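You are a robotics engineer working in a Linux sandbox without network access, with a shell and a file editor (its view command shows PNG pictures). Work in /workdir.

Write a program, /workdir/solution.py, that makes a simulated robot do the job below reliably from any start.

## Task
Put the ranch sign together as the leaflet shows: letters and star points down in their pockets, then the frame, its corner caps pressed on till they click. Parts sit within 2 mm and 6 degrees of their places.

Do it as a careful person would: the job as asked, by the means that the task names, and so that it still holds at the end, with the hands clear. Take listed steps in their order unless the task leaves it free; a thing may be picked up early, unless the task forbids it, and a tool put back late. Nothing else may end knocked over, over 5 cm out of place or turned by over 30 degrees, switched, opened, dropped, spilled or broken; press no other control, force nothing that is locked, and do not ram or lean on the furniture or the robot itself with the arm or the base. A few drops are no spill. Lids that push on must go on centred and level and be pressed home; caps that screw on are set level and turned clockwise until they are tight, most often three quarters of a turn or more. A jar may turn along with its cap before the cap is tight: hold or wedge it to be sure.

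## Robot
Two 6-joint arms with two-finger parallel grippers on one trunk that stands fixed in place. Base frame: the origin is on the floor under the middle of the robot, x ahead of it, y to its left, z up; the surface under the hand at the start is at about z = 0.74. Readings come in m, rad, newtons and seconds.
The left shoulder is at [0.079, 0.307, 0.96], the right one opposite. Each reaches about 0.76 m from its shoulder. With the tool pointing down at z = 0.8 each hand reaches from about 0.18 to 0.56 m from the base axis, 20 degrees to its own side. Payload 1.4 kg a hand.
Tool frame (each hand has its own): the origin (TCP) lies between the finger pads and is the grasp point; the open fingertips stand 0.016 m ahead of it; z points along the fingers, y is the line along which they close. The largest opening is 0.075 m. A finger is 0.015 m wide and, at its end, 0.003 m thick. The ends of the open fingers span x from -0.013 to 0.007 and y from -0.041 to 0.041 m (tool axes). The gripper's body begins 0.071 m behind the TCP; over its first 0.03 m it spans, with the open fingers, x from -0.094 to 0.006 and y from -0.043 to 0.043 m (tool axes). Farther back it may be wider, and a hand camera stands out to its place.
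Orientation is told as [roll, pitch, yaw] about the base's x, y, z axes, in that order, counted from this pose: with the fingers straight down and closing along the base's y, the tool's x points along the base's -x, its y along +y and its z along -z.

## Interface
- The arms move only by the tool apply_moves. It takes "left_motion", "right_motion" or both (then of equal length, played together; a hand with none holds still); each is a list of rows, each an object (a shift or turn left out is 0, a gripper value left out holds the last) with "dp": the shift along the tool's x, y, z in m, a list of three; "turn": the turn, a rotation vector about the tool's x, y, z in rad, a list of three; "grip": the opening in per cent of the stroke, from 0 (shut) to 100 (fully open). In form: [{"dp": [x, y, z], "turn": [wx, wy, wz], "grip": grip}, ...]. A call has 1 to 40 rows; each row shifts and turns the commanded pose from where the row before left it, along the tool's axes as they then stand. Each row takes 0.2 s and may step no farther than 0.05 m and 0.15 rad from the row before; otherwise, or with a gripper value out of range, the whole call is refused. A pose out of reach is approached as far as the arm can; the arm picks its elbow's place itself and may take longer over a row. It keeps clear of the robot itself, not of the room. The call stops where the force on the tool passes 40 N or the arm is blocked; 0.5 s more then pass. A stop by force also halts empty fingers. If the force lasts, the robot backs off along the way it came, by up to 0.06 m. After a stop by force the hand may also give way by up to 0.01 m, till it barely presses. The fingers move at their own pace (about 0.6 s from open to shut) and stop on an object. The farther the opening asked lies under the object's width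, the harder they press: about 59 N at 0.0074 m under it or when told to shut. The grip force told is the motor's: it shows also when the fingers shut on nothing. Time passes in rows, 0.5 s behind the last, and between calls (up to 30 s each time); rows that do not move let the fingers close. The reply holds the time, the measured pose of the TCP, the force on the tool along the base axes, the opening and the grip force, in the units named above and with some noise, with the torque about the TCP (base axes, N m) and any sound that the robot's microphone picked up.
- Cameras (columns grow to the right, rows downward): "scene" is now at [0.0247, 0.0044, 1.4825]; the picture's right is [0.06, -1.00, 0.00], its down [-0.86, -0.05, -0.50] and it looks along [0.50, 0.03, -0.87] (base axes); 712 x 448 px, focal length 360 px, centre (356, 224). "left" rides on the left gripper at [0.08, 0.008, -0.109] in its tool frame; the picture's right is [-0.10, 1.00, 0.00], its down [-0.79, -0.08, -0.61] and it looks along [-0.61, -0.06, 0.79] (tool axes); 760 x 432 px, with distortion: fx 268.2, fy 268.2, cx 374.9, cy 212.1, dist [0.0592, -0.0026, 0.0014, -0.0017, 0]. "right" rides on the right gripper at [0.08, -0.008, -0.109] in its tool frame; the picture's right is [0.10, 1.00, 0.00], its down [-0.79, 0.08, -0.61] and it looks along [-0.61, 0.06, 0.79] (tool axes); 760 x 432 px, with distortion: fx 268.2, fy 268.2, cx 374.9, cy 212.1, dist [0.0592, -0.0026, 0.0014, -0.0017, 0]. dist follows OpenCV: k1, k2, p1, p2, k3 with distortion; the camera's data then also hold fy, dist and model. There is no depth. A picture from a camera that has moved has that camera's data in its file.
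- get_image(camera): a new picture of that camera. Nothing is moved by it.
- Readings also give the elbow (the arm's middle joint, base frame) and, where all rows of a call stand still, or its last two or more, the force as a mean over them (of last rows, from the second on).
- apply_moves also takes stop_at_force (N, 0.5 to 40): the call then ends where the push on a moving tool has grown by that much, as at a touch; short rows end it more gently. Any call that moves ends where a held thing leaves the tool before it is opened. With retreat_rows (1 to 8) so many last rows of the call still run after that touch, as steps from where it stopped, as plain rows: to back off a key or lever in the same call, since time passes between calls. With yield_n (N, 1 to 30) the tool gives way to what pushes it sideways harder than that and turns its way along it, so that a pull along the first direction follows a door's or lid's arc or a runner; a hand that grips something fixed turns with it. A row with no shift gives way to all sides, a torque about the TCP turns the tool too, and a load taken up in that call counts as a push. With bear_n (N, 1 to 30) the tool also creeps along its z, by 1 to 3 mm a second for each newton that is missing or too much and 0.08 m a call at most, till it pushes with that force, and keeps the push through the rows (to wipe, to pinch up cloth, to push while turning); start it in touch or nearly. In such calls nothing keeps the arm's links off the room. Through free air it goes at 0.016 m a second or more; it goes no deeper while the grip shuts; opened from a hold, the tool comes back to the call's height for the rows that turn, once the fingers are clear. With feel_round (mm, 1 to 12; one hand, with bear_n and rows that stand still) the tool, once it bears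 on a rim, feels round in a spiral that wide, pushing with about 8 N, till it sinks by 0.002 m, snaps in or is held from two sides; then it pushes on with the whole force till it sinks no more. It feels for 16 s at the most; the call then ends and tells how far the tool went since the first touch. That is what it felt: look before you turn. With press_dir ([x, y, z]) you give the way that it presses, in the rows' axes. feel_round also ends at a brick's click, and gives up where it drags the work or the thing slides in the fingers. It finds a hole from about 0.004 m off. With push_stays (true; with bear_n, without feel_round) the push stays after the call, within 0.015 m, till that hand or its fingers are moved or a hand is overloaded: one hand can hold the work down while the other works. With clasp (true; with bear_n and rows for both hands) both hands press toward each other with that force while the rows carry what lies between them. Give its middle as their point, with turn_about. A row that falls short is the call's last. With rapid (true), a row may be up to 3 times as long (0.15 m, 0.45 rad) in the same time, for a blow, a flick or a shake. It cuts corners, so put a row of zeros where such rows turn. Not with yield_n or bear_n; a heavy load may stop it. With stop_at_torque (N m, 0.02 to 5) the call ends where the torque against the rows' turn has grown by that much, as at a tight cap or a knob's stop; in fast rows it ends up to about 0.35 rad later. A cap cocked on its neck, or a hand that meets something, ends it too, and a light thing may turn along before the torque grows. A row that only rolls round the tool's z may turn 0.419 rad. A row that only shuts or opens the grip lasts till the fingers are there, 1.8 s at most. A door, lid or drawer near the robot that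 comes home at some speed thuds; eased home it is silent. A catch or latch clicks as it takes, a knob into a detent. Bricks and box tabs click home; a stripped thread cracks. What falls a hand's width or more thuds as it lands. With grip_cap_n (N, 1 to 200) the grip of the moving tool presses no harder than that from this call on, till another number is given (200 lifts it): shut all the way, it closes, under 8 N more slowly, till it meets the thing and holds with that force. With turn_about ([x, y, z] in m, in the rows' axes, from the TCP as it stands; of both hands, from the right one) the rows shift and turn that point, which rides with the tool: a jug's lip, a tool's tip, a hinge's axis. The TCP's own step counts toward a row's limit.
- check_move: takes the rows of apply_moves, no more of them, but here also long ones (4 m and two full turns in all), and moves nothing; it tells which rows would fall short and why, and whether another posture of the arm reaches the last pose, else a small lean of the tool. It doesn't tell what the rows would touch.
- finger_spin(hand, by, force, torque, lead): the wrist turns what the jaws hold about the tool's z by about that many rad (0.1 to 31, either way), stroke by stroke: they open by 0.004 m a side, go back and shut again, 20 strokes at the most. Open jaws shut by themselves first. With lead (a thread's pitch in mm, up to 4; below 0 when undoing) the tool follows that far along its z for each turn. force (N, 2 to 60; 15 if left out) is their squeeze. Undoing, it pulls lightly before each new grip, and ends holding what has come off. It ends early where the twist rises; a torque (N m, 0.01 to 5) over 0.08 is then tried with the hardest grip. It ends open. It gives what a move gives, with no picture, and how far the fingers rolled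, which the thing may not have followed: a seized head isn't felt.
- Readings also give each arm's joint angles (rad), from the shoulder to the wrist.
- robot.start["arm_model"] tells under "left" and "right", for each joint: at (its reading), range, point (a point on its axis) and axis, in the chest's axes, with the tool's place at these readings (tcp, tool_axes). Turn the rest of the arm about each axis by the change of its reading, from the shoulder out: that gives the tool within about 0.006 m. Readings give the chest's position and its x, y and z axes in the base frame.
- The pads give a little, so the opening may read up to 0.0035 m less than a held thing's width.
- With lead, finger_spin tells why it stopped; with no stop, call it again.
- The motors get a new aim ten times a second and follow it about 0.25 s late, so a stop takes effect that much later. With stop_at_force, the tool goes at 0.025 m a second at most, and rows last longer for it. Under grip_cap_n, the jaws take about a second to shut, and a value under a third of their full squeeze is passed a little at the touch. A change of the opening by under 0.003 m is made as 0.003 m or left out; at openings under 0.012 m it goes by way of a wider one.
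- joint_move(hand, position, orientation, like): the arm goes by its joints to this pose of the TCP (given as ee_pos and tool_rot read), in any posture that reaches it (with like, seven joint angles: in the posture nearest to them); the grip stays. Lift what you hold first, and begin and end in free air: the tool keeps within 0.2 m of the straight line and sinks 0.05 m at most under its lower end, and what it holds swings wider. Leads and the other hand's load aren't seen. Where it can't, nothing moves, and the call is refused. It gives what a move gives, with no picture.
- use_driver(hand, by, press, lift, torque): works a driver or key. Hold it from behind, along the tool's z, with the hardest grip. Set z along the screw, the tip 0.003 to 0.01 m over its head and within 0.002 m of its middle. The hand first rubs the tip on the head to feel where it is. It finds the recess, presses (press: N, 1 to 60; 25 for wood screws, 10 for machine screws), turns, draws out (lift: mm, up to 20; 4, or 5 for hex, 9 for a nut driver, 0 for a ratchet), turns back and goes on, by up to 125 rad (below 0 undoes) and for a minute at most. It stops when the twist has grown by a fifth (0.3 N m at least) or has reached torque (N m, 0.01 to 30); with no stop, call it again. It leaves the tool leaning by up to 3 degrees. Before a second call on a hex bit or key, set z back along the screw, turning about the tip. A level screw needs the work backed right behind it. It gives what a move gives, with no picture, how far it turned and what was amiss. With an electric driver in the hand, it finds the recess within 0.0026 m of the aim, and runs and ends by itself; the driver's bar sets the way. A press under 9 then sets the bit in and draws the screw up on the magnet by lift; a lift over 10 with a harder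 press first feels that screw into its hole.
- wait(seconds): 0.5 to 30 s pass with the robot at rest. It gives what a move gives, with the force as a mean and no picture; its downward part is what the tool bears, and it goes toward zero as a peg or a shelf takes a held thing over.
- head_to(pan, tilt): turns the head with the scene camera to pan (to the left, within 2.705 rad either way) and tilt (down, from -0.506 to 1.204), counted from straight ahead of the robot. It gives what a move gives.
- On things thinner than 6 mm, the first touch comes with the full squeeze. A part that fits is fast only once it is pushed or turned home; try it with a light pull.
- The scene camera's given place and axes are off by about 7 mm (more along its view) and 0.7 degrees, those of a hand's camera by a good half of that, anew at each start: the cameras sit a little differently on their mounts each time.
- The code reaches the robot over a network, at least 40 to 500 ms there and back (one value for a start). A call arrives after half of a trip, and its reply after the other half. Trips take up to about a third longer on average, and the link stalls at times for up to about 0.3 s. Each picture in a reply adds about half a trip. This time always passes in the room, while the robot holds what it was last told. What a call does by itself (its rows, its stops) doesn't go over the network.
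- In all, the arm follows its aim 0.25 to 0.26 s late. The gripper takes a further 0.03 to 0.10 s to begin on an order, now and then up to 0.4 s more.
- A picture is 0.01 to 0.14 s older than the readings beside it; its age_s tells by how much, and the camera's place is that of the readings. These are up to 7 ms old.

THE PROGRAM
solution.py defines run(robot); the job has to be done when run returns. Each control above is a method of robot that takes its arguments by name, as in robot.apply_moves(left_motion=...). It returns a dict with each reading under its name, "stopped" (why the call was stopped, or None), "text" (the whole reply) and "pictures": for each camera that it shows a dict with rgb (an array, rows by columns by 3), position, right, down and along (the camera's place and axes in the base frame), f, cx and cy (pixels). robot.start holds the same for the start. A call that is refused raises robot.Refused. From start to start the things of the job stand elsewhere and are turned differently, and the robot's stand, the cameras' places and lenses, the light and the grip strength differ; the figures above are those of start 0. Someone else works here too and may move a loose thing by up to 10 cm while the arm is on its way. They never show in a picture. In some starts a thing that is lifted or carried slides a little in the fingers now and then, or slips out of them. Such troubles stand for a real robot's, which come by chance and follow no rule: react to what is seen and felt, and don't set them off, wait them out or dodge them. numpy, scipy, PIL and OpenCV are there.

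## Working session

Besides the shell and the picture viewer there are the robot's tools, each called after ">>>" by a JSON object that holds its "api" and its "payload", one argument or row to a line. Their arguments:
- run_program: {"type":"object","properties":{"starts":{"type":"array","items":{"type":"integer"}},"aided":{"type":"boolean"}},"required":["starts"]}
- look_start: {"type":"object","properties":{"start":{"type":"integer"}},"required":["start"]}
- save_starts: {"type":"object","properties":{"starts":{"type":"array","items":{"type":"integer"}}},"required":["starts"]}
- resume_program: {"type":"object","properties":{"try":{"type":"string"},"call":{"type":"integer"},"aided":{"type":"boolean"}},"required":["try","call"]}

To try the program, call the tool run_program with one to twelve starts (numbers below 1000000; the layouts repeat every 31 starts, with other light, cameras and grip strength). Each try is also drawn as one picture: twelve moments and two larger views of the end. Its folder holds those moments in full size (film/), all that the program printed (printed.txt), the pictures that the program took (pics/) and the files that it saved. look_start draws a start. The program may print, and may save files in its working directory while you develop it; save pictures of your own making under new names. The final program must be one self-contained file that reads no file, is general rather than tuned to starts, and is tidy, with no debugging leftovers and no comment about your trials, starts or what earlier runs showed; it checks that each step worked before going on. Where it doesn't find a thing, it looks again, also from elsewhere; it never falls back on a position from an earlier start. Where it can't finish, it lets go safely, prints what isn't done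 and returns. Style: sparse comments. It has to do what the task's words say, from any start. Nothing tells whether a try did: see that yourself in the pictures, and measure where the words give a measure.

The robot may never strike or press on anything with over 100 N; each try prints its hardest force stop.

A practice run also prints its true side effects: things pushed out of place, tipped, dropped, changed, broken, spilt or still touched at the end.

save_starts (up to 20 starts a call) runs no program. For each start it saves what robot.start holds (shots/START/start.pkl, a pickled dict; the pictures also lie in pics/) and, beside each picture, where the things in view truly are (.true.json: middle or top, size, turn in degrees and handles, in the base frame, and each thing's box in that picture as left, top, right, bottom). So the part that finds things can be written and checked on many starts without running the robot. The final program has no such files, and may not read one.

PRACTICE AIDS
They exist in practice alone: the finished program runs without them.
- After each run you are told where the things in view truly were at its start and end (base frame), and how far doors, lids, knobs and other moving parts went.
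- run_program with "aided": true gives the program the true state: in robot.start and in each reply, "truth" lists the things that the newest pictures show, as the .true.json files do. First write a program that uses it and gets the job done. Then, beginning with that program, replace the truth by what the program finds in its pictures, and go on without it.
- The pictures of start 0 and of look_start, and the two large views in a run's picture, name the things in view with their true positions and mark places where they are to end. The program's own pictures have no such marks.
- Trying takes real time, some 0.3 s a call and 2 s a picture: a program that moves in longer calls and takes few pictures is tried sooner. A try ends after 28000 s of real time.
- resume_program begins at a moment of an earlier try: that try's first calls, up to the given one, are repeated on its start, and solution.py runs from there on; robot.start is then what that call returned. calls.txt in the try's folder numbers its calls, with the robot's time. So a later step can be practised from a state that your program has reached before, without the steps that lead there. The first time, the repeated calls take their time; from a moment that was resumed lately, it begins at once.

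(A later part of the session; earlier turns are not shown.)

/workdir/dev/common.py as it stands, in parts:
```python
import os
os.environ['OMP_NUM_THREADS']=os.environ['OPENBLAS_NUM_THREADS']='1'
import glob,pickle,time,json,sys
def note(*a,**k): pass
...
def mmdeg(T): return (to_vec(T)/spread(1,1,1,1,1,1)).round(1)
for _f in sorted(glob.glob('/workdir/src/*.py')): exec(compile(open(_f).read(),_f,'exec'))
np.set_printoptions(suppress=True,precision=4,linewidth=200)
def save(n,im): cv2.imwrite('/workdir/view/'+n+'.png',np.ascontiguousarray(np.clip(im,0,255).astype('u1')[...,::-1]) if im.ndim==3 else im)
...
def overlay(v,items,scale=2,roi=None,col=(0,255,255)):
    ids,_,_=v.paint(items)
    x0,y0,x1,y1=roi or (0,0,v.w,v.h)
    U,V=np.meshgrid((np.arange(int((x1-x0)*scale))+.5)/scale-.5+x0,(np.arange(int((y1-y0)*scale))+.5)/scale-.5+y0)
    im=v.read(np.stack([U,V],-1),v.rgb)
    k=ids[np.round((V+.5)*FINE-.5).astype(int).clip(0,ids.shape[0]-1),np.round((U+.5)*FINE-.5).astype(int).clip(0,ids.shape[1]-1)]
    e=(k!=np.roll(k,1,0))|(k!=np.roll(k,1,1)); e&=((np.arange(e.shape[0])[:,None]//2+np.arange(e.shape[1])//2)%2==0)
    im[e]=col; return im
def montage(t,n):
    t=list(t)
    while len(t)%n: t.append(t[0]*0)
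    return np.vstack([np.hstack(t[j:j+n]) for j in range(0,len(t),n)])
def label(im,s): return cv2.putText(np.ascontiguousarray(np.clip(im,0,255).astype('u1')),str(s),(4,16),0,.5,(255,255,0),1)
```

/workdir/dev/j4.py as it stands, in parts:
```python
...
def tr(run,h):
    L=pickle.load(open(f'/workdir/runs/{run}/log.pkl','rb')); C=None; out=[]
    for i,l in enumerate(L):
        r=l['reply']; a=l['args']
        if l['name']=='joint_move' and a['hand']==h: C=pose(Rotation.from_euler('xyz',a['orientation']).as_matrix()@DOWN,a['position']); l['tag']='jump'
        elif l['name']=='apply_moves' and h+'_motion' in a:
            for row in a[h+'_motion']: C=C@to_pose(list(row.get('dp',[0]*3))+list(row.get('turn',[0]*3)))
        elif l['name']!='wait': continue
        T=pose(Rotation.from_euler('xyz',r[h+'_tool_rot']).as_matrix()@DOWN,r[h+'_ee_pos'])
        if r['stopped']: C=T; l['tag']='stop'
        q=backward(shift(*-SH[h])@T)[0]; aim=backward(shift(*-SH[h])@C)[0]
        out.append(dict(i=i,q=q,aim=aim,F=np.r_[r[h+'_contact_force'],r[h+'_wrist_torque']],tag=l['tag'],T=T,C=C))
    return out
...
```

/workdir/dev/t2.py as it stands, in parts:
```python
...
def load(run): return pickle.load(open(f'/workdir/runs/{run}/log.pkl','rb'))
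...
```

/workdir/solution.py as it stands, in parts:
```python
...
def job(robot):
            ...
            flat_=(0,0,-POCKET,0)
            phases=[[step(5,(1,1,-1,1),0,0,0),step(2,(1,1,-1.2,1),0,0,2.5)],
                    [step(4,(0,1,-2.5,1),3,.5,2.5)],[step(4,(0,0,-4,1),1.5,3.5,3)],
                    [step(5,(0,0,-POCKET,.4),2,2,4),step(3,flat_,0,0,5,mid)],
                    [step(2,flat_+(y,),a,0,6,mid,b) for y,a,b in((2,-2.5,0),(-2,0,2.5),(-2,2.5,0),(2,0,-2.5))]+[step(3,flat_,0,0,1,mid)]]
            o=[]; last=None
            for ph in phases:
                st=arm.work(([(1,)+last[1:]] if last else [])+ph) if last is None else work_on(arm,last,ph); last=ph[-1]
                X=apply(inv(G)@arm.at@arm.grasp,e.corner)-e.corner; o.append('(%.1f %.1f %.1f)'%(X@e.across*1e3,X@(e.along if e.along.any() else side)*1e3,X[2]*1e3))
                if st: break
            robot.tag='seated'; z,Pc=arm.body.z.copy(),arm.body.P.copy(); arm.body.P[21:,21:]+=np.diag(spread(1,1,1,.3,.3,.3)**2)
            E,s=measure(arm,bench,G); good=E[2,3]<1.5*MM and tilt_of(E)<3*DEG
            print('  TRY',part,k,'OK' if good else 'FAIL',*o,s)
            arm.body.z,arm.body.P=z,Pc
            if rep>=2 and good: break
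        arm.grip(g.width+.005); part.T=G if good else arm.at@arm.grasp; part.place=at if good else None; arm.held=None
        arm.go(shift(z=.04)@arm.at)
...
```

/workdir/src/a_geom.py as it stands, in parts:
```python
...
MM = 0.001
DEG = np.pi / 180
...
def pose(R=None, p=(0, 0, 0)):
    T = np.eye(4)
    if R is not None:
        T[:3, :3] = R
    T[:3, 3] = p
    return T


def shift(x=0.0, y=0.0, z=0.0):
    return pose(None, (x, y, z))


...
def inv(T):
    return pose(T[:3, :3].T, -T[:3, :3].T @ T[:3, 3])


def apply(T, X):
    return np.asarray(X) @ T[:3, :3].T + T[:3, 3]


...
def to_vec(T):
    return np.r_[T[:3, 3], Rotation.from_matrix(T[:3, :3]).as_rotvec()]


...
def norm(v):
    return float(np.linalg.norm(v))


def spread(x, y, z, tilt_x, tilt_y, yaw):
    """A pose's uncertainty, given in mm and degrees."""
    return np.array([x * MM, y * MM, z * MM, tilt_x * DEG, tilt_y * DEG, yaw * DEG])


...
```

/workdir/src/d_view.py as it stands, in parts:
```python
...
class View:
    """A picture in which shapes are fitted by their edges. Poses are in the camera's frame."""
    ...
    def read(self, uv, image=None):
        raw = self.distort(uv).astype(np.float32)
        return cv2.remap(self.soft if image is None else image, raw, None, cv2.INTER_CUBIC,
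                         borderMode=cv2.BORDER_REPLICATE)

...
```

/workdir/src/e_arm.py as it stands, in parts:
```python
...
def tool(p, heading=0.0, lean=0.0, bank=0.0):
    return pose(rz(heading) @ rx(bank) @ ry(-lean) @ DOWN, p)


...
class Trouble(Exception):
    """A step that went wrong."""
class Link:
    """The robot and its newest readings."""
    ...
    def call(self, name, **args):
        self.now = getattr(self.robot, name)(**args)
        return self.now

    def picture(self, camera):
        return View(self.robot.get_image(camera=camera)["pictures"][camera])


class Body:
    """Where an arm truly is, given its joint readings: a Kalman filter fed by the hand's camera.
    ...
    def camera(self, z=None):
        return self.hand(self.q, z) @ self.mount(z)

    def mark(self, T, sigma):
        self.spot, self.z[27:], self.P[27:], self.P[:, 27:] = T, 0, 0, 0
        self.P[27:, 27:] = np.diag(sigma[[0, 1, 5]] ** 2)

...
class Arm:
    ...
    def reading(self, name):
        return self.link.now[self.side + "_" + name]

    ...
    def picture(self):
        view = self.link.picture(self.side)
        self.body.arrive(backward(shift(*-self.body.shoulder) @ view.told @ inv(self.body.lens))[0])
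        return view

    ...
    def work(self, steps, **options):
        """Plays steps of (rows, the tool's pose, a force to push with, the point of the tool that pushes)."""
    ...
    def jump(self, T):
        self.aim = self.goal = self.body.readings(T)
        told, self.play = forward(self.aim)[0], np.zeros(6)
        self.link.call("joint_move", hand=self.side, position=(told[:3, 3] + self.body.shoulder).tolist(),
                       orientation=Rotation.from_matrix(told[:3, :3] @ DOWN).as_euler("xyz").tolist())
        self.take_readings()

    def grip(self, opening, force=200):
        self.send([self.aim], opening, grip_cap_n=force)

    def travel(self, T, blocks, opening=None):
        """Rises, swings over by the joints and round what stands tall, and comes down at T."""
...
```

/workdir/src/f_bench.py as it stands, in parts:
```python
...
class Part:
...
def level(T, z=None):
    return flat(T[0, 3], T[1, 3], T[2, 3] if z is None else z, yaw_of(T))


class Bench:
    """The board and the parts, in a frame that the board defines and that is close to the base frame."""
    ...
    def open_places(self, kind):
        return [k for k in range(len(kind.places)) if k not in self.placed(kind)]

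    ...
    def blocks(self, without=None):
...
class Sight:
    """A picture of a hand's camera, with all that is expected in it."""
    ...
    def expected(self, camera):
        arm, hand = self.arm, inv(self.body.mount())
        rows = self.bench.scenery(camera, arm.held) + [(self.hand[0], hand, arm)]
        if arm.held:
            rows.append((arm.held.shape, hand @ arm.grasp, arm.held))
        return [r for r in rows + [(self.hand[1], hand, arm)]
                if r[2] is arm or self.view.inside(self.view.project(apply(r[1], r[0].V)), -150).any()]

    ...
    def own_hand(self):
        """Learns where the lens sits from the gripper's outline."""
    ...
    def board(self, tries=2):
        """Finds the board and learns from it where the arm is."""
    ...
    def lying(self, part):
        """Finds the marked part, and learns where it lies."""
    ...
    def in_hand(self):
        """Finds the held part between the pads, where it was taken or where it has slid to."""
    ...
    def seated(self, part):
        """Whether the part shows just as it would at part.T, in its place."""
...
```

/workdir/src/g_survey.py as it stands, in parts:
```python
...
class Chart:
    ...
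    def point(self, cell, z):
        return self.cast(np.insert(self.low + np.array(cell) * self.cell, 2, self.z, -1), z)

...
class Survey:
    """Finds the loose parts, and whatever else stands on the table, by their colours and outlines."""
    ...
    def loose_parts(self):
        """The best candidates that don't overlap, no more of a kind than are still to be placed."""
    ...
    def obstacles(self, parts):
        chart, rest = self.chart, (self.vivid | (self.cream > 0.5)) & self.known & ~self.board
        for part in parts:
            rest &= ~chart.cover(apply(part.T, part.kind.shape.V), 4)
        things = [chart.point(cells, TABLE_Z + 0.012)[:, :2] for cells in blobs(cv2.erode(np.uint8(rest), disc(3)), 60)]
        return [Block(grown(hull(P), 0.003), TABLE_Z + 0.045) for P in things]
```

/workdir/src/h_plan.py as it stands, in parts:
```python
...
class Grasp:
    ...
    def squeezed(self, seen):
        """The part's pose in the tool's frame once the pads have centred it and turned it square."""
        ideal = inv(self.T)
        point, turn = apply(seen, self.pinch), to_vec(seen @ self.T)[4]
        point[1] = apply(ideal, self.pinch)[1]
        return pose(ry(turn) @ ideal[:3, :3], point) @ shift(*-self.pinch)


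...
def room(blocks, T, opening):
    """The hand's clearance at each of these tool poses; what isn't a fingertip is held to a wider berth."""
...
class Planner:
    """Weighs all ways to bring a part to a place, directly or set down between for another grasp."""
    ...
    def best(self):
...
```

```bash
cd /workdir/src; cat > i_job.py <<'E'


# ---------------------------------------------------------------- the job

STAGES = (LETTER_KINDS, [STAR], [SHORT], [LONG], [CAP])
PARKS = {"left": tool((0.28, 0.49, 1.08), 0.72, 0.7), "right": tool((0.33, -0.39, 1.08), -0.32, 0.7)}


class Job:
    def __init__(self, robot):
        self.link = Link(robot)
        self.arms = [Arm(self.link, side) for side in PARKS]
        self.bench, self.busy, self.last = None, None, None
        self.ready, self.sour = set(), Counter()

    def move_to(self, arm, T, opening=None):
        arm.travel(T, self.bench.blocks(arm.held), opening)

    def park(self):
        if self.busy:
            self.move_to(self.busy, PARKS[self.busy.side])
        self.busy = None

    def look(self):
        """Finds the loose parts anew with the head's camera."""
        self.park()
        hands = [apply(arm.at, HAND_POINTS + HAND_OPENS * arm.width) for arm in self.arms]
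        survey = Survey(self.link.picture("scene"), self.bench, hands)
        if survey.camera is None:
            raise Trouble("the board isn't in sight")
        bench = self.bench = survey.bench
        found = survey.loose_parts()
        bench.parts = [p for p in bench.parts if p.place is not None] + found
        bench.others = survey.obstacles(found)
        note('look', bench.board[:2, 3], len(bench.parts), len(bench.others), bool(bench.leaflet), [(p.kind.name, round(float(p.score), 2)) for p in found if p.score < 0.75])  #DEV

    def use(self, arm):
        """Lets this arm work; the first time, it looks at the board from several sides to learn where it is."""
        if self.busy is not arm:
            self.park()
        self.busy = arm
        if arm in self.ready:
            return
        way = (self.bench.board[:3, 3] - arm.body.shoulder)[:2]
        far, heading, seen = norm(way), np.arctan2(way[1], way[0]), 0
        for k, (short, most, z, turn, lean) in enumerate(((0.12, 0.42, 0.89, 0, 0), (0.05, 0.47, 0.84, 0.7, 0),
                                                          (0.05, 0.47, 0.84, -0.7, 0), (0, 0.58, 0.83, 0, 0.55))):
            spot = arm.body.shoulder[:2] + way / far * np.clip(far - short, 0.27, most)
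            self.move_to(arm, tool((*spot, z), heading + turn * arm.sign, lean))
            sight = Sight(self.bench, arm)
            if k == 0:
                sight.own_hand()
            seen += sight.board(8)
        note('calibrated', arm.side, seen)  #DEV
        if seen < 3:
            raise Trouble("the hand's camera doesn't find the board")
        self.ready.add(arm)

    def find(self, arm, part, T, opening):
        """Goes above the tool pose T and finds the part there."""
        self.move_to(arm, shift(z=RISE) @ T, opening)
        sight = Sight(self.bench, arm)
        sight.board(1)
        start = part.T
        for loose in (5, 12):
            arm.body.mark(start, spread(loose, loose, 0, 0, 0, bool(part.kind.period) * loose * 0.025 / max(part.kind.radius, 0.025) + 0.01))
            if sight.lying(part):
                return
        raise Trouble("the part isn't where it was")

    def take(self, move):
        arm, part, grasp = move.arm, move.part, move.grasp
        part.T = move.start
        gap = room(self.bench.blocks(part), np.array([part.T @ grasp.T]), grasp.width + 0.008)[0]
        self.find(arm, part, part.T @ grasp.T, grasp.width + np.clip(0.004 + 2 * gap, 0.008, 0.014))
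        arm.go(part.T @ grasp.T)
        if not Sight(self.bench, arm).lying(part):
            raise Trouble("the part isn't between the fingers")
        miss = to_vec(inv(part.T) @ arm.at @ inv(grasp.T))
        note('miss', mmdeg(inv(part.T) @ arm.at @ inv(grasp.T))[:3], end=' ')  #DEV
        if norm(apply(inv(part.T) @ arm.at @ inv(grasp.T), grasp.pinch) - grasp.pinch) > 0.003 or abs(miss[2]) > 0.002:
            arm.go(shift(z=0.006) @ part.T @ grasp.T)
            arm.go(part.T @ grasp.T)
            note('->', mmdeg(inv(part.T) @ arm.at @ inv(grasp.T))[:3], end=' ')  #DEV
        arm.grip(0)
        note('w%.1f' % ((arm.width - grasp.width) * 1e3))  #DEV
        if not -0.004 < arm.width - grasp.width < 0.002:
            arm.grip(grasp.width + 0.01)
            raise Trouble("the fingers didn't close on the part")
        arm.held, arm.grasp = part, grasp.squeezed(inv(arm.at) @ part.T)
        arm.taken, part.place = arm.grasp, None

    def hover(self, arm, T):
        """Brings the held part to T and measures it and the board from there."""
        T = T @ inv(arm.grasp)
        if norm((arm.at - T)[:2, 3]) < 0.02:
            arm.go(shift(z=T[2, 3] - arm.at[2, 3]) @ arm.at, 0.01)
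            arm.go(T)
        else:
            self.move_to(arm, T)
        sight = Sight(self.bench, arm)
        sight.board()
        if not sight.in_hand():
            raise Trouble("the part doesn't show between the fingers")

    def let_go(self, arm, T, spare):
        part, arm.held = arm.held, None
        part.T = T
        arm.grip(arm.width + spare)
        arm.go(shift(z=RISE) @ arm.at, 0.012)

    def set_down(self, arm, T):
        self.hover(arm, shift(z=0.012) @ T)
        down, middle = shift(z=-0.001) @ T @ inv(arm.grasp), arm.grasp[:3, 3]
        arm.work([(4, down, np.zeros(3), middle), (3, down, np.array([0, 0, -2.5]), middle)])
        note('down', mmdeg(inv(T) @ arm.at @ arm.grasp))  #DEV
        self.let_go(arm, level(arm.at @ arm.grasp, T[2, 3]), 0.009)

    def seat(self, arm, goal, entry):
        """Dips one corner into the pocket, slides it home, lays the part level and wiggles it down."""
        back, corner, middle = inv(arm.grasp), apply(arm.grasp, entry.point), arm.grasp[:3, 3]
        axes = goal[:3, :3] @ np.array([-entry.across, -entry.along, (0, 0, -1), np.cross(entry.across, (0, 0, 1))]).T
        home = (0, 0, -POCKET, 0)
        steps = [(5, (1, 1, -1, 1), (0, 0, 0, 0), corner), (2, (1, 1, -1.2, 1), (0, 0, 2.5, 0), corner),
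                 (4, (0, 1, -2.5, 1), (3, 0.5, 2.5, 0), corner), (4, (0, 0, -4, 1), (1.5, 3.5, 3, 0), corner),
                 (5, (0, 0, -POCKET, 0.4), (2, 2, 4, 0), corner), (3, home, (0, 0, 5, 0), middle)]
        steps += [(2, (*home, yaw), (a, 0, 6, b), middle) for yaw, a, b in ((2, -2.5, 0), (-2, 0, 2.5), (-2, 2.5, 0), (2, 0, -2.5))]
        steps += [(3, home, (0, 0, 1, 0), middle)]
        arm.work([(rows, goal @ entry.pose(*state) @ back, axes @ force, point) for rows, state, force, point in steps])
        note('end', mmdeg(inv(goal) @ arm.at @ arm.grasp), end=' ')  #DEV
        return (arm.at @ arm.grasp - goal)[2, 3] < 0.005 and self.shows_home(arm, arm.held, goal)

    def shows_home(self, arm, part, goal):
        body = arm.body
        state = body.z.copy(), body.P.copy()
        sight = Sight(self.bench, arm)
        body.P[21:27, 21:27] += np.diag(spread(1, 1, 1, 0.3, 0.3, 0.3) ** 2)
        sight.board()
        part.T, part.place = goal, -1
        home = sight.seated(part)
        part.place, (body.z, body.P) = None, state
        return home

    def thread(self, arm, goal, entry):
        """Feels for the pin with the part's near hole, then for the other pin with its far hole, and sinks it."""
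        back, mouth, kind = inv(arm.grasp), apply(arm.grasp, entry.point), arm.held.kind

        def play(*steps):
            arm.work([(rows, goal @ entry.pose(*state) @ back, np.array([0, 0, -force]), mouth)
                      for rows, state, force in steps])
            note('(%.1f %.1f %.1f)' % tuple((apply(inv(goal) @ arm.at, mouth) - (entry.point[0], 0, entry.top)) * 1e3), end=' ')  #DEV
            return (entry.top - apply(inv(goal) @ arm.at, mouth)[2]) / MM

        first = sunk = play((4, (0, 0, -1, 1), 0), (3, (0, 0, -1, 1), 2.5))
        for radii in ((3, 6), (6, 9), (9, 4)):
            if sunk > min(first + 2, 3.5):
                break
            turns = zip(np.linspace(*radii, 12), np.arange(12) * np.pi / 4 + radii[0])
            sunk = play(*[(1, (r * np.cos(a), r * np.sin(a), -1, 1), 2.5) for r, a in turns])
        if sunk <= min(first + 2, 3.5):
            return False
        if kind is CAP:
            return self.press(arm, play)
        swing = 0.010 / (2 * entry.point[0])
        play((4, (0, 0, -5, 0), 1), *[(rows, (0, 0, -5, -0.1, k * swing), 1) for rows, k in ((3, 1), (6, -1), (3, 0))])
        sunk = play((6, (0, 0, -entry.depth, 0), 2), (2, (0, 0, -entry.depth, 0), 4), (2, (0, 0, -entry.depth, 0), 1))
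        note('end', mmdeg(inv(goal) @ arm.at @ arm.grasp), end=' ')  #DEV
        return (arm.at @ arm.grasp - goal)[2, 3] < (entry.top - entry.point[2]) - entry.depth * MM + 0.005

    def press(self, arm, play):
        for force in (12, 20, 28):
            play((4, (0, 0, -8.5, 0), force), (2, (0, 0, -8.5, 0), force))
            note(arm.reading('contact_force'), self.link.now.get('sound'), end=' ')  #DEV
            if self.link.now.get("sound"):
                break
        clicked = bool(self.link.now.get("sound"))
        play((4, (0, 0, -8.5, 0), 0))
        return clicked

    def fit_in(self, move):
        arm, part, goal = move.arm, move.part, move.end
        for k in range(4):
            entry = move.entries[k % len(move.entries)]
            note('  try', ENTRIES[part.kind].index(entry), end=' ')  #DEV
            self.hover(arm, goal @ entry.hover)
            home = (self.seat if isinstance(entry, Entry) else self.thread)(arm, goal, entry)
            note('HOME' if home else 'FAIL')  #DEV
            if home:
                self.let_go(arm, goal, 0.005)
                home = self.shows_home(arm, part, goal)
                note('  LEFT', home, truth_of(part, goal))  #DEV
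                part.place = move.place
                return
        raise Trouble("the part doesn't go in")

    def carry(self, move):
        arm = move.arm
        note('%.0f' % self.link.now['clock'], move.part.kind.name, arm.side, 'lean', round(move.grasp.lean / DEG), 'to', move.place, end=' ')  #DEV
        try:
            self.use(arm)
            self.take(move)
            if move.place is None:
                self.set_down(arm, move.end)
            else:
                self.fit_in(move)
            self.last = move.part
        except Trouble as trouble:
            note('\nTROUBLE', trouble)  #DEV
            self.sour[arm, move.grasp] += 1
            if arm.held and arm.width > move.grasp.width - 0.005:
                T = move.start @ inv(arm.grasp)
                self.move_to(arm, shift(z=0.012) @ T)
                arm.go(T, 0.005)
                self.let_go(arm, move.start, 0.009)
            arm.held = None
            self.look()

    def advance(self, kinds):
        parts = sorted(self.bench.loose(kinds), key=lambda p: (p is not self.last, KINDS.index(p.kind),
                                                               norm((p.T - self.bench.board)[:2, 3])))
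        for part in parts:
            move = Planner(self.bench, self.arms, part, self.sour).best()
            if move:
                self.carry(move)
                return True
        return False

    def run(self):
        for arm in self.arms:
            arm.jump(PARKS[arm.side])
        self.link.call("head_to", pan=0.0, tilt=0.95)
        self.look()
        for kinds in dev_stages(STAGES):
            for _ in range(16):
                if not any(self.bench.open_places(kind) for kind in kinds) or not self.advance(kinds):
                    break
        self.park()


def run(robot):
    Job(robot).run()
E
sed -i '1i from collections import Counter\n' a_geom.py
cd ../dev; cat > devblock.py <<'E'


# ================================================================ DEV ONLY
import os, sys, pickle, time, traceback
np.set_printoptions(suppress=True, precision=3, linewidth=200)
_OUT, _LOG, _SIGHTS, _STATE = None, [], [], {}
def note(*a, **k):
    print(*[str(x).replace('  ', ' ').replace('  ', ' ') if isinstance(x, np.ndarray) else x for x in a], **k, file=_OUT, flush=True)
def mmdeg(T): return (to_vec(T) / spread(1, 1, 1, 1, 1, 1)).round(1)
def dev_stages(S): return [S[k] for k in _CFG.get('stages', range(5))]
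def keep_sight(s):
    b, a = s.bench, s.arm
    _SIGHTS.append(dict(n=len(_LOG), side=a.side, z=a.body.z.copy(), P=a.body.P.copy(), q=a.body.q.copy(), spot=a.body.spot, width=a.width,
                        grasp=a.grasp, taken=a.taken, held=b.parts.index(a.held) if a.held in b.parts else None, board=b.board,
                        parts=[(p.kind.name, p.T, p.place) for p in b.parts], by=sys._getframe(2).f_code.co_name))
    note('#%d' % len(_LOG), end=' ')
_NAMES = {'wooden %s letter' % k.name.lower(): k for k in LETTER_KINDS}
_NAMES.update({'star point': STAR, 'short frame rail': SHORT, 'long frame rail': LONG, 'corner cap': CAP})
def truth_of(part, goal):
    T = [t for t in _LOG[-1]['reply'].get('truth', []) if _NAMES.get(t['name']) is part.kind]
    if not T: return ''
    t = min(T, key=lambda t: norm(t['centre'] - goal[:3, 3]))
    return 'TRUTH z%.3f tilt %s' % (t['centre'][2], t['tilt']) if norm(t['centre'] - goal[:3, 3]) < .04 else ''
class Logged:
    def __init__(s, robot): s.robot, s.start, s.Refused = robot, robot.start, robot.Refused
    def __getattr__(s, name):
        def f(**k):
            r = getattr(s.robot, name)(**k); c = dict(r)
            if c.get('pictures'): c['pictures'] = {n: {a: b for a, b in p.items() if a != 'rgb'} for n, p in c['pictures'].items()}
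            _LOG.append(dict(name=name, args=k, reply=c))
            if r.get('stopped'): note('STOP', r['stopped'][:150])
            if r.get('sound'): note('SOUND', r['sound'], end=' ')
            return r
        return f
_run = run
def run(robot):
    global _OUT
    _OUT, t0 = open('out.txt', 'w'), time.time()
    try: _run(Logged(robot))
    except Exception: traceback.print_exc(file=_OUT); print('CRASH')
    finally:
        note('\nreal', round(time.time() - t0), 'cpu', round(time.process_time()), 'clock', max(l['reply'].get('clock', 0) for l in _LOG))
        pickle.dump(dict(log=_LOG, sights=_SIGHTS), open('log.pkl', 'wb'))
E
cat > build.py <<'E'
import glob,sys,re
src=''.join(open(f).read() for f in sorted(glob.glob('/workdir/src/*.py')))
if sys.argv[1]=='final':
    src=''.join(l for l in src.splitlines(True) if not l.rstrip().endswith('#DEV')).replace('dev_stages(STAGES)','STAGES').replace('except Trouble as trouble:  #','except Trouble:  #')
else:
    src="import os\nos.environ['OMP_NUM_THREADS']=os.environ['OPENBLAS_NUM_THREADS']='1'\n"+src+open('/workdir/dev/devblock.py').read()+'_CFG = dict(%s)\n'%(sys.argv[2] if len(sys.argv)>2 else '')
open('/workdir/solution.py','w').write(src); compile(src,'solution.py','exec'); print(len(src.splitlines()),'lines')
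E
python build.py dev "stages=[2,3,4]"
```

```text
1760 lines
```

>>> {"api": "run_program", "payload": {
  "starts": [0,4,3],
  "aided": true
}}

```text
start 0: the program ran to its end; ended at 380 s after 181 calls; force stops 0; side effects: none; picture: runs/013_start0/film.png
truly, at the start (base frame, m): wooden r letter middle [0.388, -0.305, 0.749], turned -28.0 degrees; wooden a letter middle [0.414, -0.158, 0.749], turned 118.0 degrees; wooden n letter middle [0.496, -0.222, 0.749], turned 176.0 degrees; wooden c letter middle [0.298, 0.012, 0.749], turned -97.0 degrees; wooden h letter middle [0.301, -0.388, 0.749], turned 150.0 degrees; star point middle [0.457, -0.311, 0.751], turned -25.0 degrees; star point middle [0.548, -0.117, 0.751], turned -91.0 degrees; star point middle [0.667, -0.356, 0.751], turned 26.0 degrees; star point middle [0.335, -0.142, 0.751], turned -59.0 degrees; star point middle [0.688, -0.119, 0.751], turned 162.0 degrees; short frame rail middle [0.525, 0.33, 0.748], turned 180.0 degrees; long frame rail middle [0.531, 0.471, 0.748], turned 7.0 degrees; short frame rail middle [0.501, 0.373, 0.748], turned 1.0 degrees; long frame rail middle [0.551, 0.616, 0.748], turned -162.0 degrees; corner cap middle [0.672, 0.037, 0.748], turned 157.0 degrees; corner cap middle [0.493, -0.39, 0.748], turned 66.0 degrees
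truly, at the end (base frame, m): wooden r letter middle [0.388, -0.305, 0.749], turned -28.0 degrees; wooden a letter middle [0.414, -0.158, 0.749], turned 118.0 degrees; wooden n letter middle [0.496, -0.222, 0.749], turned 176.0 degrees; wooden c letter middle [0.298, 0.012, 0.749], turned -97.0 degrees; wooden h letter middle [0.301, -0.388, 0.749], turned 150.0 degrees; star point middle [0.457, -0.311, 0.751], turned -25.0 degrees; star point middle [0.548, -0.117, 0.751], turned -91.0 degrees; star point middle [0.667, -0.356, 0.751], turned 26.0 degrees; star point middle [0.335, -0.142, 0.751], turned -59.0 degrees; star point middle [0.688, -0.119, 0.751], turned 162.0 degrees; short frame rail middle [0.462, 0.308, 0.748], turned 179.0 degrees; long frame rail middle [0.531, 0.471, 0.748], turned 7.0 degrees; short frame rail middle [0.501, 0.373, 0.748], turned 1.0 degrees; corner cap middle [0.382, 0.249, 0.783], turned 87.0 degrees; corner cap middle [0.493, -0.39, 0.748], turned 66.0 degrees; corner cap middle [0.309, -0.229, 0.748], turned -137.0 degrees
CRASH

start 4: the program ran to its end; ended at 346 s after 155 calls; force stops 0; side effects: none; picture: runs/013_start4/film.png
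truly, at the start (base frame, m): wooden r letter middle [0.269, -0.348, 0.749], turned 151.0 degrees; wooden a letter middle [0.413, -0.239, 0.749], turned -121.0 degrees; wooden n letter middle [0.472, -0.329, 0.749], turned -98.0 degrees; wooden c letter middle [0.215, 0.017, 0.749], turned -126.0 degrees; wooden h letter middle [0.264, -0.436, 0.749], turned 36.0 degrees; star point middle [0.231, -0.191, 0.751], turned 19.0 degrees; star point middle [0.599, -0.331, 0.751], turned 28.0 degrees; star point middle [0.299, -0.186, 0.751], turned 167.0 degrees; star point middle [0.371, -0.371, 0.751], turned 23.0 degrees; star point middle [0.486, -0.189, 0.751], turned -79.0 degrees; short frame rail middle [0.315, 0.286, 0.748], turned 6.0 degrees; long frame rail middle [0.389, 0.387, 0.748], turned 1.0 degrees; short frame rail middle [0.396, 0.538, 0.748], turned -171.0 degrees; long frame rail middle [0.37, 0.443, 0.748], turned -3.0 degrees; corner cap middle [0.397, -0.174, 0.748], turned -173.0 degrees; corner cap middle [0.298, -0.269, 0.748], turned 117.0 degrees
truly, at the end (base frame, m): wooden r letter middle [0.269, -0.348, 0.749], turned 151.0 degrees; wooden a letter middle [0.413, -0.239, 0.749], turned -121.0 degrees; wooden n letter middle [0.472, -0.329, 0.749], turned -98.0 degrees; wooden c letter middle [0.215, 0.017, 0.749], turned -126.0 degrees; wooden h letter middle [0.264, -0.436, 0.749], turned 36.0 degrees; star point middle [0.231, -0.191, 0.751], turned 19.0 degrees; star point middle [0.599, -0.331, 0.751], turned 28.0 degrees; star point middle [0.299, -0.186, 0.751], turned 167.0 degrees; star point middle [0.371, -0.371, 0.751], turned 23.0 degrees; short frame rail middle [0.384, 0.195, 0.766], turned 0.0 degrees; long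 frame rail middle [0.389, 0.387, 0.748], turned 1.0 degrees; short frame rail middle [0.385, -0.102, 0.776], turned -180.0 degrees; long frame rail middle [0.37, 0.443, 0.748], turned -3.0 degrees; corner cap middle [0.282, -0.103, 0.792], turned 180.0 degrees; corner cap middle [0.298, -0.269, 0.748], turned 117.0 degrees; corner cap middle [0.238, -0.287, 0.748], turned -170.0 degrees
CRASH

start 3: the program ran to its end; ended at 358 s after 185 calls; force stops 0; side effects: none; picture: runs/013_start3/film.png
truly, at the start (base frame, m): wooden r letter middle [0.292, -0.487, 0.749], turned 48.0 degrees; wooden a letter middle [0.5, -0.335, 0.749], turned -173.0 degrees; wooden n letter middle [0.287, -0.35, 0.749], turned 87.0 degrees; wooden c letter middle [0.263, -0.093, 0.749], turned -55.0 degrees; wooden h letter middle [0.399, -0.21, 0.749], turned 86.0 degrees; star point middle [0.365, -0.398, 0.751], turned 55.0 degrees; star point middle [0.278, -0.263, 0.751], turned 104.0 degrees; star point middle [0.708, -0.373, 0.751], turned -14.0 degrees; star point middle [0.566, -0.458, 0.751], turned 102.0 degrees; star point middle [0.425, -0.441, 0.751], turned 174.0 degrees; short frame rail middle [0.367, 0.231, 0.748], turned 168.0 degrees; long frame rail middle [0.506, 0.359, 0.748], turned 8.0 degrees; short frame rail middle [0.42, 0.293, 0.748], turned 1.0 degrees; long frame rail middle [0.441, 0.489, 0.748], turned -160.0 degrees; corner cap middle [0.48, -0.402, 0.748], turned -107.0 degrees; corner cap middle [0.507, -0.215, 0.748], turned 90.0 degrees
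truly, at the end (base frame, m): wooden r letter middle [0.292, -0.487, 0.749], turned 48.0 degrees; wooden a letter middle [0.5, -0.335, 0.749], turned -173.0 degrees; wooden n letter middle [0.287, -0.35, 0.749], turned 87.0 degrees; wooden c letter middle [0.263, -0.093, 0.749], turned -55.0 degrees; wooden h letter middle [0.411, -0.231, 0.749], turned 101.0 degrees; star point middle [0.365, -0.398, 0.751], turned 55.0 degrees; star point middle [0.278, -0.263, 0.751], turned 104.0 degrees; star point middle [0.708, -0.373, 0.751], turned -14.0 degrees; star point middle [0.566, -0.458, 0.751], turned 102.0 degrees; star point middle [0.425, -0.441, 0.751], turned 174.0 degrees; short frame rail middle [0.434, 0.109, 0.776], turned -169.0 degrees; long frame rail middle [0.506, 0.359, 0.748], turned 8.0 degrees; short frame rail middle [0.492, -0.183, 0.776], turned -169.0 degrees; long frame rail middle [0.441, 0.489, 0.748], turned -160.0 degrees; corner cap middle [0.48, -0.402, 0.748], turned -107.0 degrees; corner cap middle [0.507, -0.215, 0.748], turned 90.0 degrees
CRASH
```

```bash
cd /workdir/runs; head -c 5000 013_start4/out.txt; echo ......; tail -12 013_start4/out.txt | cut -c1-300
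```

```text
look [0.384 0.053] 18 3 True []
5 short rail left lean -15 to 1 #6 b0.90/1085 d3.7 #8 b0.86/1143 d3.1 #10 b0.90/901 d1.0 #12 b0.81/927 d1.8 calibrated left 4
#14 b0.88/874 d0.6 p0.25/83 [0. 0. 0.] p0.25/83 [0. 0. 0.] 
TROUBLE the part isn't where it was
look [0.384 0.053] 18 4 True []
31 short rail left lean -15 to 1 #18 b0.94/830 d0.5 p0.44/142 [ 2.8 -0.2 0.1] #20 p0.60/203 [ 0.2 0.1 -0.1] miss [-4.9 1.3 -1.6] -> [-0.8 1.8 -2.2] w-0.8
  try 0 #25 b0.81/962 d1.5 h0.68 [-1.4 -0. 2.1 0.1 -0.5 0.2] (-1.6 -0.9 -3.0) (-0.5 -0.8 -2.7) (2.6 2.8 -6.5) (2.0 0.7 -10.2) (2.2 0.6 -27.1) end [ 2.2 0.2 -1.8 0.3 -0.5 -0.2] HOME
#33 b0.72/883 d1.4 s0.77/246 off 2.8 [ 1.8 -1. 0.1 0. -0.2 -0.2]   LEFT False TRUTH z0.766 tilt 0
68 short rail left lean 10 to 0 #35 b0.00/0 p0.60/242 [4.9 5.6 1.3] #37 p0.66/346 [0.1 0.3 0.1] miss [-1. -0.2 -0.2] w-0.8
  try 0 (via 21 0 ) #40 b0.86/906 d2.2 h0.63|0.63 [-0.5 0.1 -1.3 -0.9 -0.8 -0.2] (1.5 1.8 -12.3) (-0.5 -0.2 -11.3) (0.2 0.1 -24.8) end [ 0.2 0.3 1. 0.7 -0.7 0.1] HOME
#46 b0.79/867 d1.2 s0.87/325 off 2.9 [ 1.4 0.6 -0.9 0.1 -0.5 0. ]   LEFT False TRUTH z0.766 tilt 0
98 long rail left lean 0 to 0 #48 b0.73/729 d2.5 p0.07/29 [0. 0. 0.] p0.07/29 [0. 0. 0.] 
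TROUBLE the part isn't where it was
look [0.384 0.053] 18 3 True []
107 long rail left lean 10 to 0 #52 b0.76/703 d0.6 p0.25/108 [0. 0. 0.] p0.25/108 [0. 0. 0.] 
TROUBLE the part isn't where it was
look [0.384 0.053] 18 3 True []
116 long rail left lean -15 to 1 #56 b0.74/701 d0.9 p0.01/2 [0. 0. 0.] p0.01/2 [0. 0. 0.] 
TROUBLE the part isn't where it was
look [0.384 0.053] 18 3 True []
126 long rail left lean 0 to 0 #60 b0.74/786 d0.4 p0.19/64 [0. 0. 0.] p0.19/64 [0. 0. 0.] 
TROUBLE the part isn't where it was
look [0.384 0.053] 18 3 True []
135 long rail left lean 0 to 0 #64 b0.73/713 d0.5 p0.15/61 [0. 0. 0.] p0.15/59 [0. 0. 0.] 
TROUBLE the part isn't where it was
look [0.384 0.053] 18 3 True []
144 long rail left lean -15 to 1 #68 b0.84/748 d1.1 p0.00/1 [0. 0. 0.] p0.00/1 [0. 0. 0.] 
TROUBLE the part isn't where it was
look [0.384 0.053] 18 3 True []
154 long rail left lean 10 to 0 #72 b0.77/690 d0.3 p0.24/103 [0. 0. 0.] p0.24/103 [0. 0. 0.] 
TROUBLE the part isn't where it was
look [0.384 0.053] 18 3 True []
164 long rail left lean -30 to 1 #76 b0.74/483 d1.3 p0.07/18 [0. 0. 0.] p0.07/18 [0. 0. 0.] 
TROUBLE the part isn't where it was
look [0.384 0.053] 18 3 True []
174 long rail left lean -15 to 1 #80 b0.75/700 d0.9 p0.01/3 [0. 0. 0.] p0.01/3 [0. 0. 0.] 
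TROUBLE the part isn't where it was
look [0.384 0.053] 18 3 True []
184 long rail left lean 0 to 0 #84 b0.75/799 d0.5 p0.19/65 [0. 0. 0.] p0.18/64 [0. 0. 0.] 
TROUBLE the part isn't where it was
look [0.384 0.053] 18 3 True []
193 long rail left lean 0 to 0 #88 b0.77/778 d2.3 p0.19/75 [0. 0. 0.] p0.19/75 [0. 0. 0.] 
TROUBLE the part isn't where it was
look [0.384 0.053] 18 3 True []
202 long rail left lean -30 to 1 #92 b0.74/482 d1.0 p0.01/3 [0. 0. 0.] p0.01/3 [0. 0. 0.] 
TROUBLE the part isn't where it was
look [0.384 0.053] 18 3 True []
212 long rail left lean -15 to 1 #96 b0.85/740 d1.5 p0.00/1 [0. 0. 0.] p0.00/0 [0. 0. 0.] 
TROUBLE the part isn't where it was
look [0.384 0.053] 18 3 True []
222 long rail left lean 10 to 0 #100 b0.88/726 d2.1 p0.21/90 [0. 0. 0.] p0.21/90 [0. 0. 0.] 
TROUBLE the part isn't where it was
look [0.384 0.053] 18 3 True []
231 long rail left lean -30 to 1 #104 b0.74/496 d1.0 p0.03/8 [0. 0. 0.] p0.03/8 [0. 0. 0.] 
TROUBLE the part isn't where it was
look [0.384 0.053] 18 3 True []
242 long rail left lean -15 to 1 #108 b0.77/713 d0.5 p0.00/0 [0. 0. 0.] p0.00/0 [0. 0. 0.] 
TROUBLE the part isn't where it was
look [0.384 0.053] 18 3 True []
251 cap right lean 0 to 1 #112 b0.82/1029 d5.4 #114 b0.65/1106 d2.3 #116 b0.84/936 d1.2 #118 b0.78/1048 d1.9 calibrated right 4
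#120 b0.82/900 d0.9 p0.96/51 [ 0.1 0.1 -0. ] #122 p0.71/45 [-0.2 0.4 -0. ] miss [-0.6 -2.7 0.7] w-1.1
  try 0 #125 b0.72/969 d1.0 h0.67 [ 0.3 -0. 0.2 0.1 0. 0. ] (-0.3 -0.7 -5.1) (0.6 0.1 -8.2) [-0.2, -1.3, 14.5] None (1.0 -0.8 -9.1) [0.7, -0.7, 21.3] None (1.2 -5.5 -13.5) [0.8, 0.1, 25.4] None (-0.9 0.4 -7.8) FAIL
  try 0 #133 b0.59/774 d11.4 h0.73 [ 0.5 -0. -0.3 0.1 0.2 0. ] (0.9 0.5 -8.0) (2.2 -0.6 -17.4) [0.4, 0.8, 6.6] None (2.4 -1.0 -18.4) [-0.4, 1.8, 13.4] None (3.2 -2.1 -19.0) [-0.7, 0.7, 21.6] None (1.3 -0.0 -16.5) FAIL
  try 0 #141 b0.53/705 d9.2 h0.71 [ 0.6 -0. 0.5 0.1 0.2 -0. ] (1.7 0.9 -8.2) (3.2 -0.6 -15.0) [-0.5, 1.0, 7.7] None (3.4 -1.0 -15.7) [1.1, 0.7, 18.2] None (3.9 -3.9 -17.5) [0.1, 1.1, 22.3] None (0.9 -0.5 -13.7) FAIL
  try 0 #149 b0.32/444 d0.0 h0.78 [ 0.7 0.1 0.5 0.1 0. -0. ] (3.4 0.0 -8.0) (3.7 -0.9 -12.0) [-0.2, -0.6, 12.8] None (3.7 -1.2 -12.7) [0.6, -1.2, 17.7] None (4.9 -4.5 -14.7) [-0.4, 0.4, 23.9] None (1.4 -0.1 -10.8) FAIL

TROUBLE the part doesn't go in
STOP stopped in row 14 (right hand): the held thing left the tool; the commanded pose is now the measured one
Traceback (most recent call last):
  File "solution.py", line 1680, in carry
    self.fit_in(move......
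    ~~~~~~~~~~^^^^^^^^^^^^^^^^^^^^^^^^^^^^^^^^^^^^^^^^^
  File "solution.py", line 790, in travel
    self.follow(path, None, opening)
    ~~~~~~~~~~~^^^^^^^^^^^^^^^^^^^^^
  File "solution.py", line 715, in follow
    self.send(aims + aims[-1:], opening, **options)
    ~~~~~~~~~^^^^^^^^^^^^^^^^^^^^^^^^^^^^^^^^^^^^^^
  File "solution.py", line 707, in send
    raise Trouble(stopped)
<run_path>.Trouble: stopped in row 14 (right hand): the held thing left the tool; the commanded pose is now the measured one

real 328 cpu 36 clock 345.5
```

View /workdir/runs/013_start4/film.png

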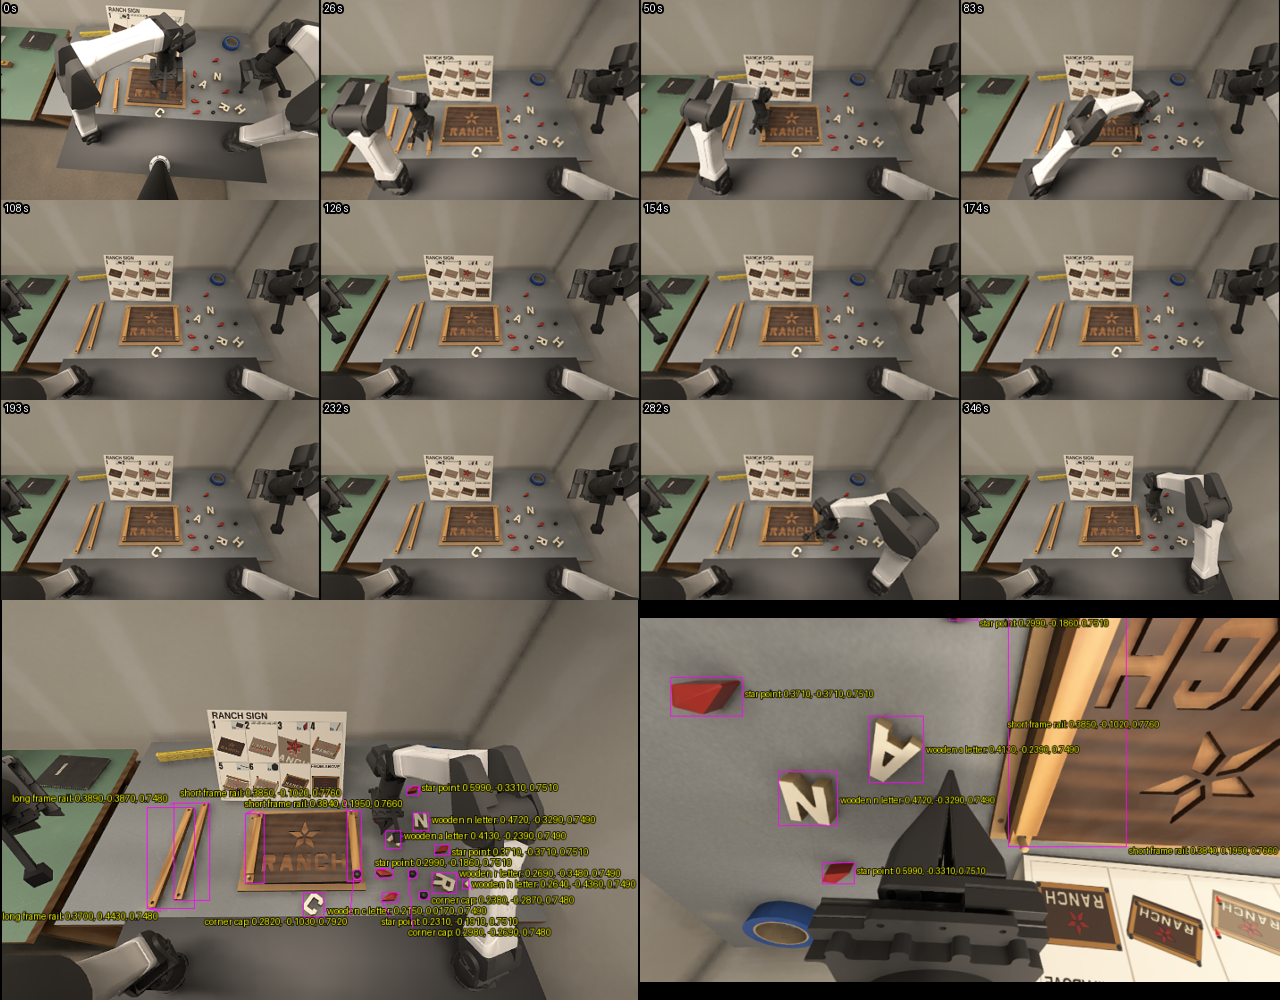

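```bash
cd /workdir/dev; cat > rp.py <<'E'
from common import *
KN={k.name:k for k in KINDS}
_c={}
def data(run):
    if run not in _c: _c[run]=pickle.load(open(f'/workdir/runs/{run}/log.pkl','rb'))
    return _c[run]
def pic(run,n):
    l=data(run)['log'][n-1]; (c,p),=l['reply']['pictures'].items(); p=dict(p)
    p['rgb']=cv2.imread(f'/workdir/runs/{run}/pics/{n:03d}_{c}.png')[...,::-1]; return p
class FA:
    at=Arm.at
def sight(run,n):
    s=[s for s in data(run)['sights'] if s['n']==n][0]
    b=Bench(s['board'])
    for name,T,place in s['parts']: p=Part(KN[name],T); p.place=place; b.parts.append(p)
    a=FA(); a.side=s['side']; a.sign=1 if a.side=='left' else -1; a.body=Body(a.sign); a.body.z,a.body.P,a.body.q,a.body.spot=s['z'].copy(),s['P'].copy(),s['q'],s['spot']
    a.width,a.grasp,a.taken=s['width'],s['grasp'],s['taken']; a.held=None if s['held'] is None else b.parts[s['held']]
    v=View(pic(run,n)); a.picture=lambda:v
    return Sight(b,a)
def show(S,scale=1,roi=None): return overlay(S.view,[r[:2] for r in S.expected(S.body.camera())],scale,roi)
if __name__=='__main__':
    t=[]; opt=dict(n=2,scale=.85,roi=None,board=True,hand=True,raw=False); opt.update(eval('dict(%s)'%(sys.argv[2] if len(sys.argv)>2 else '')))
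    for run,idx in eval(sys.argv[1]):
        for n in idx:
            S=sight(run,n)
            if opt['board']: S.board()
            if opt['hand'] and S.arm.held: S.in_hand()
            if opt['raw']: t.append(label(overlay(S.view,[],opt['scale'],opt['roi']),f'{run} {n}'))
            t.append(label(show(S,opt['scale'],opt['roi']),f'{run} {n}'))
    save('a',montage(t,opt['n']))
E
python rp.py "[('013_start4',[14,20,48,52,56,33])]"
```

```text
[ WARN:0@0.638] global loadsave.cpp:275 findDecoder imread_('/workdir/runs/013_start4/pics/020_left.png'): can't open/read file: check file path/integrity
Traceback (most recent call last):
  File "/workdir/dev/rp.py", line 25, in <module>
    S=sight(run,n)
  File "/workdir/dev/rp.py", line 18, in sight
    v=View(pic(run,n)); a.picture=lambda:v
           ~~~^^^^^^^
  File "/workdir/dev/rp.py", line 9, in pic
    p['rgb']=cv2.imread(f'/workdir/runs/{run}/pics/{n:03d}_{c}.png')[...,::-1]; return p
             ~~~~~~~~~~~~~~~~~~~~~~~~~~~~~~~~~~~~~~~~~~~~~~~~~~~~~~~^^^^^^^^^^
TypeError: 'NoneType' object is not subscriptable
```

View /workdir/view/a.png

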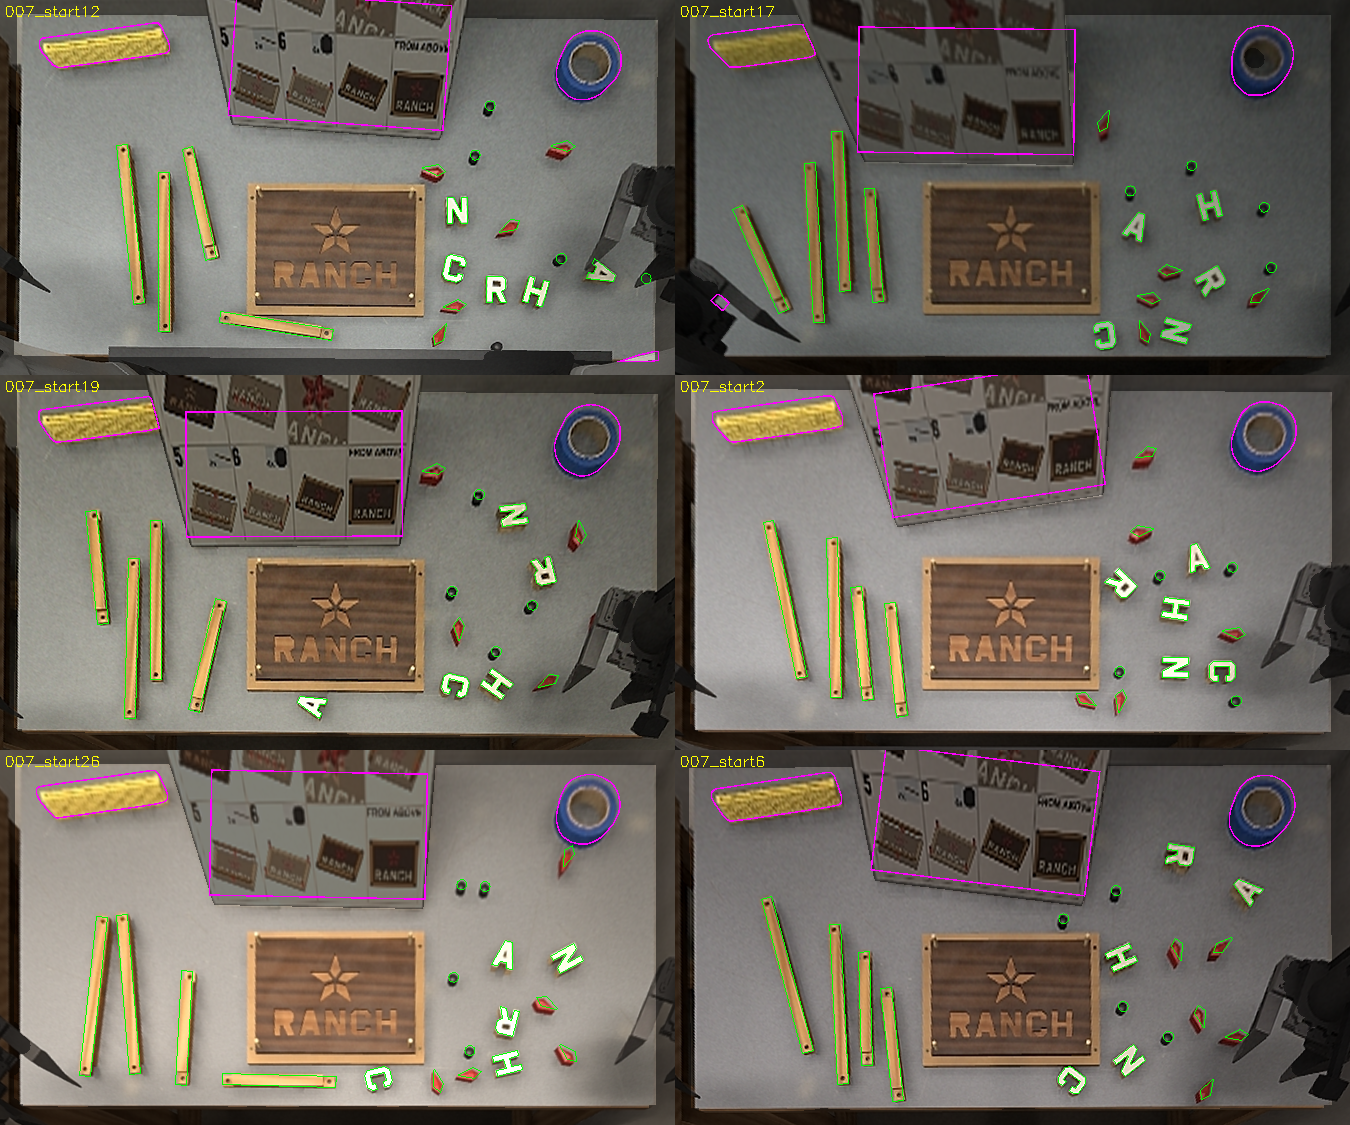

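```bash
cd /workdir/dev; ls ../runs/013_start4/pics | grep png | tr '\n' ' '
```

```text
000_left.png 000_right.png 000_scene.png 004_scene.png 007_left.png 009_left.png 012_left.png 014_left.png 017_left.png 019_scene.png 022_left.png 024_left.png 030_left.png 041_left.png 044_left.png 046_left.png 050_left.png 058_left.png 061_left.png 063_scene.png 065_left.png 068_scene.png 070_left.png 073_scene.png 075_left.png 078_scene.png 080_left.png 083_scene.png 085_left.png 088_scene.png 090_left.png 093_scene.png 095_left.png 098_scene.png 100_left.png 103_scene.png 105_left.png 107_scene.png 109_left.png 111_scene.png 113_left.png 115_scene.png 117_left.png 119_scene.png 121_left.png 123_scene.png 125_left.png 127_scene.png 129_left.png 131_scene.png 133_right.png 135_right.png 137_right.png 140_right.png 142_right.png 144_right.png 148_right.png 157_right.png 165_right.png 174_right.png 
```

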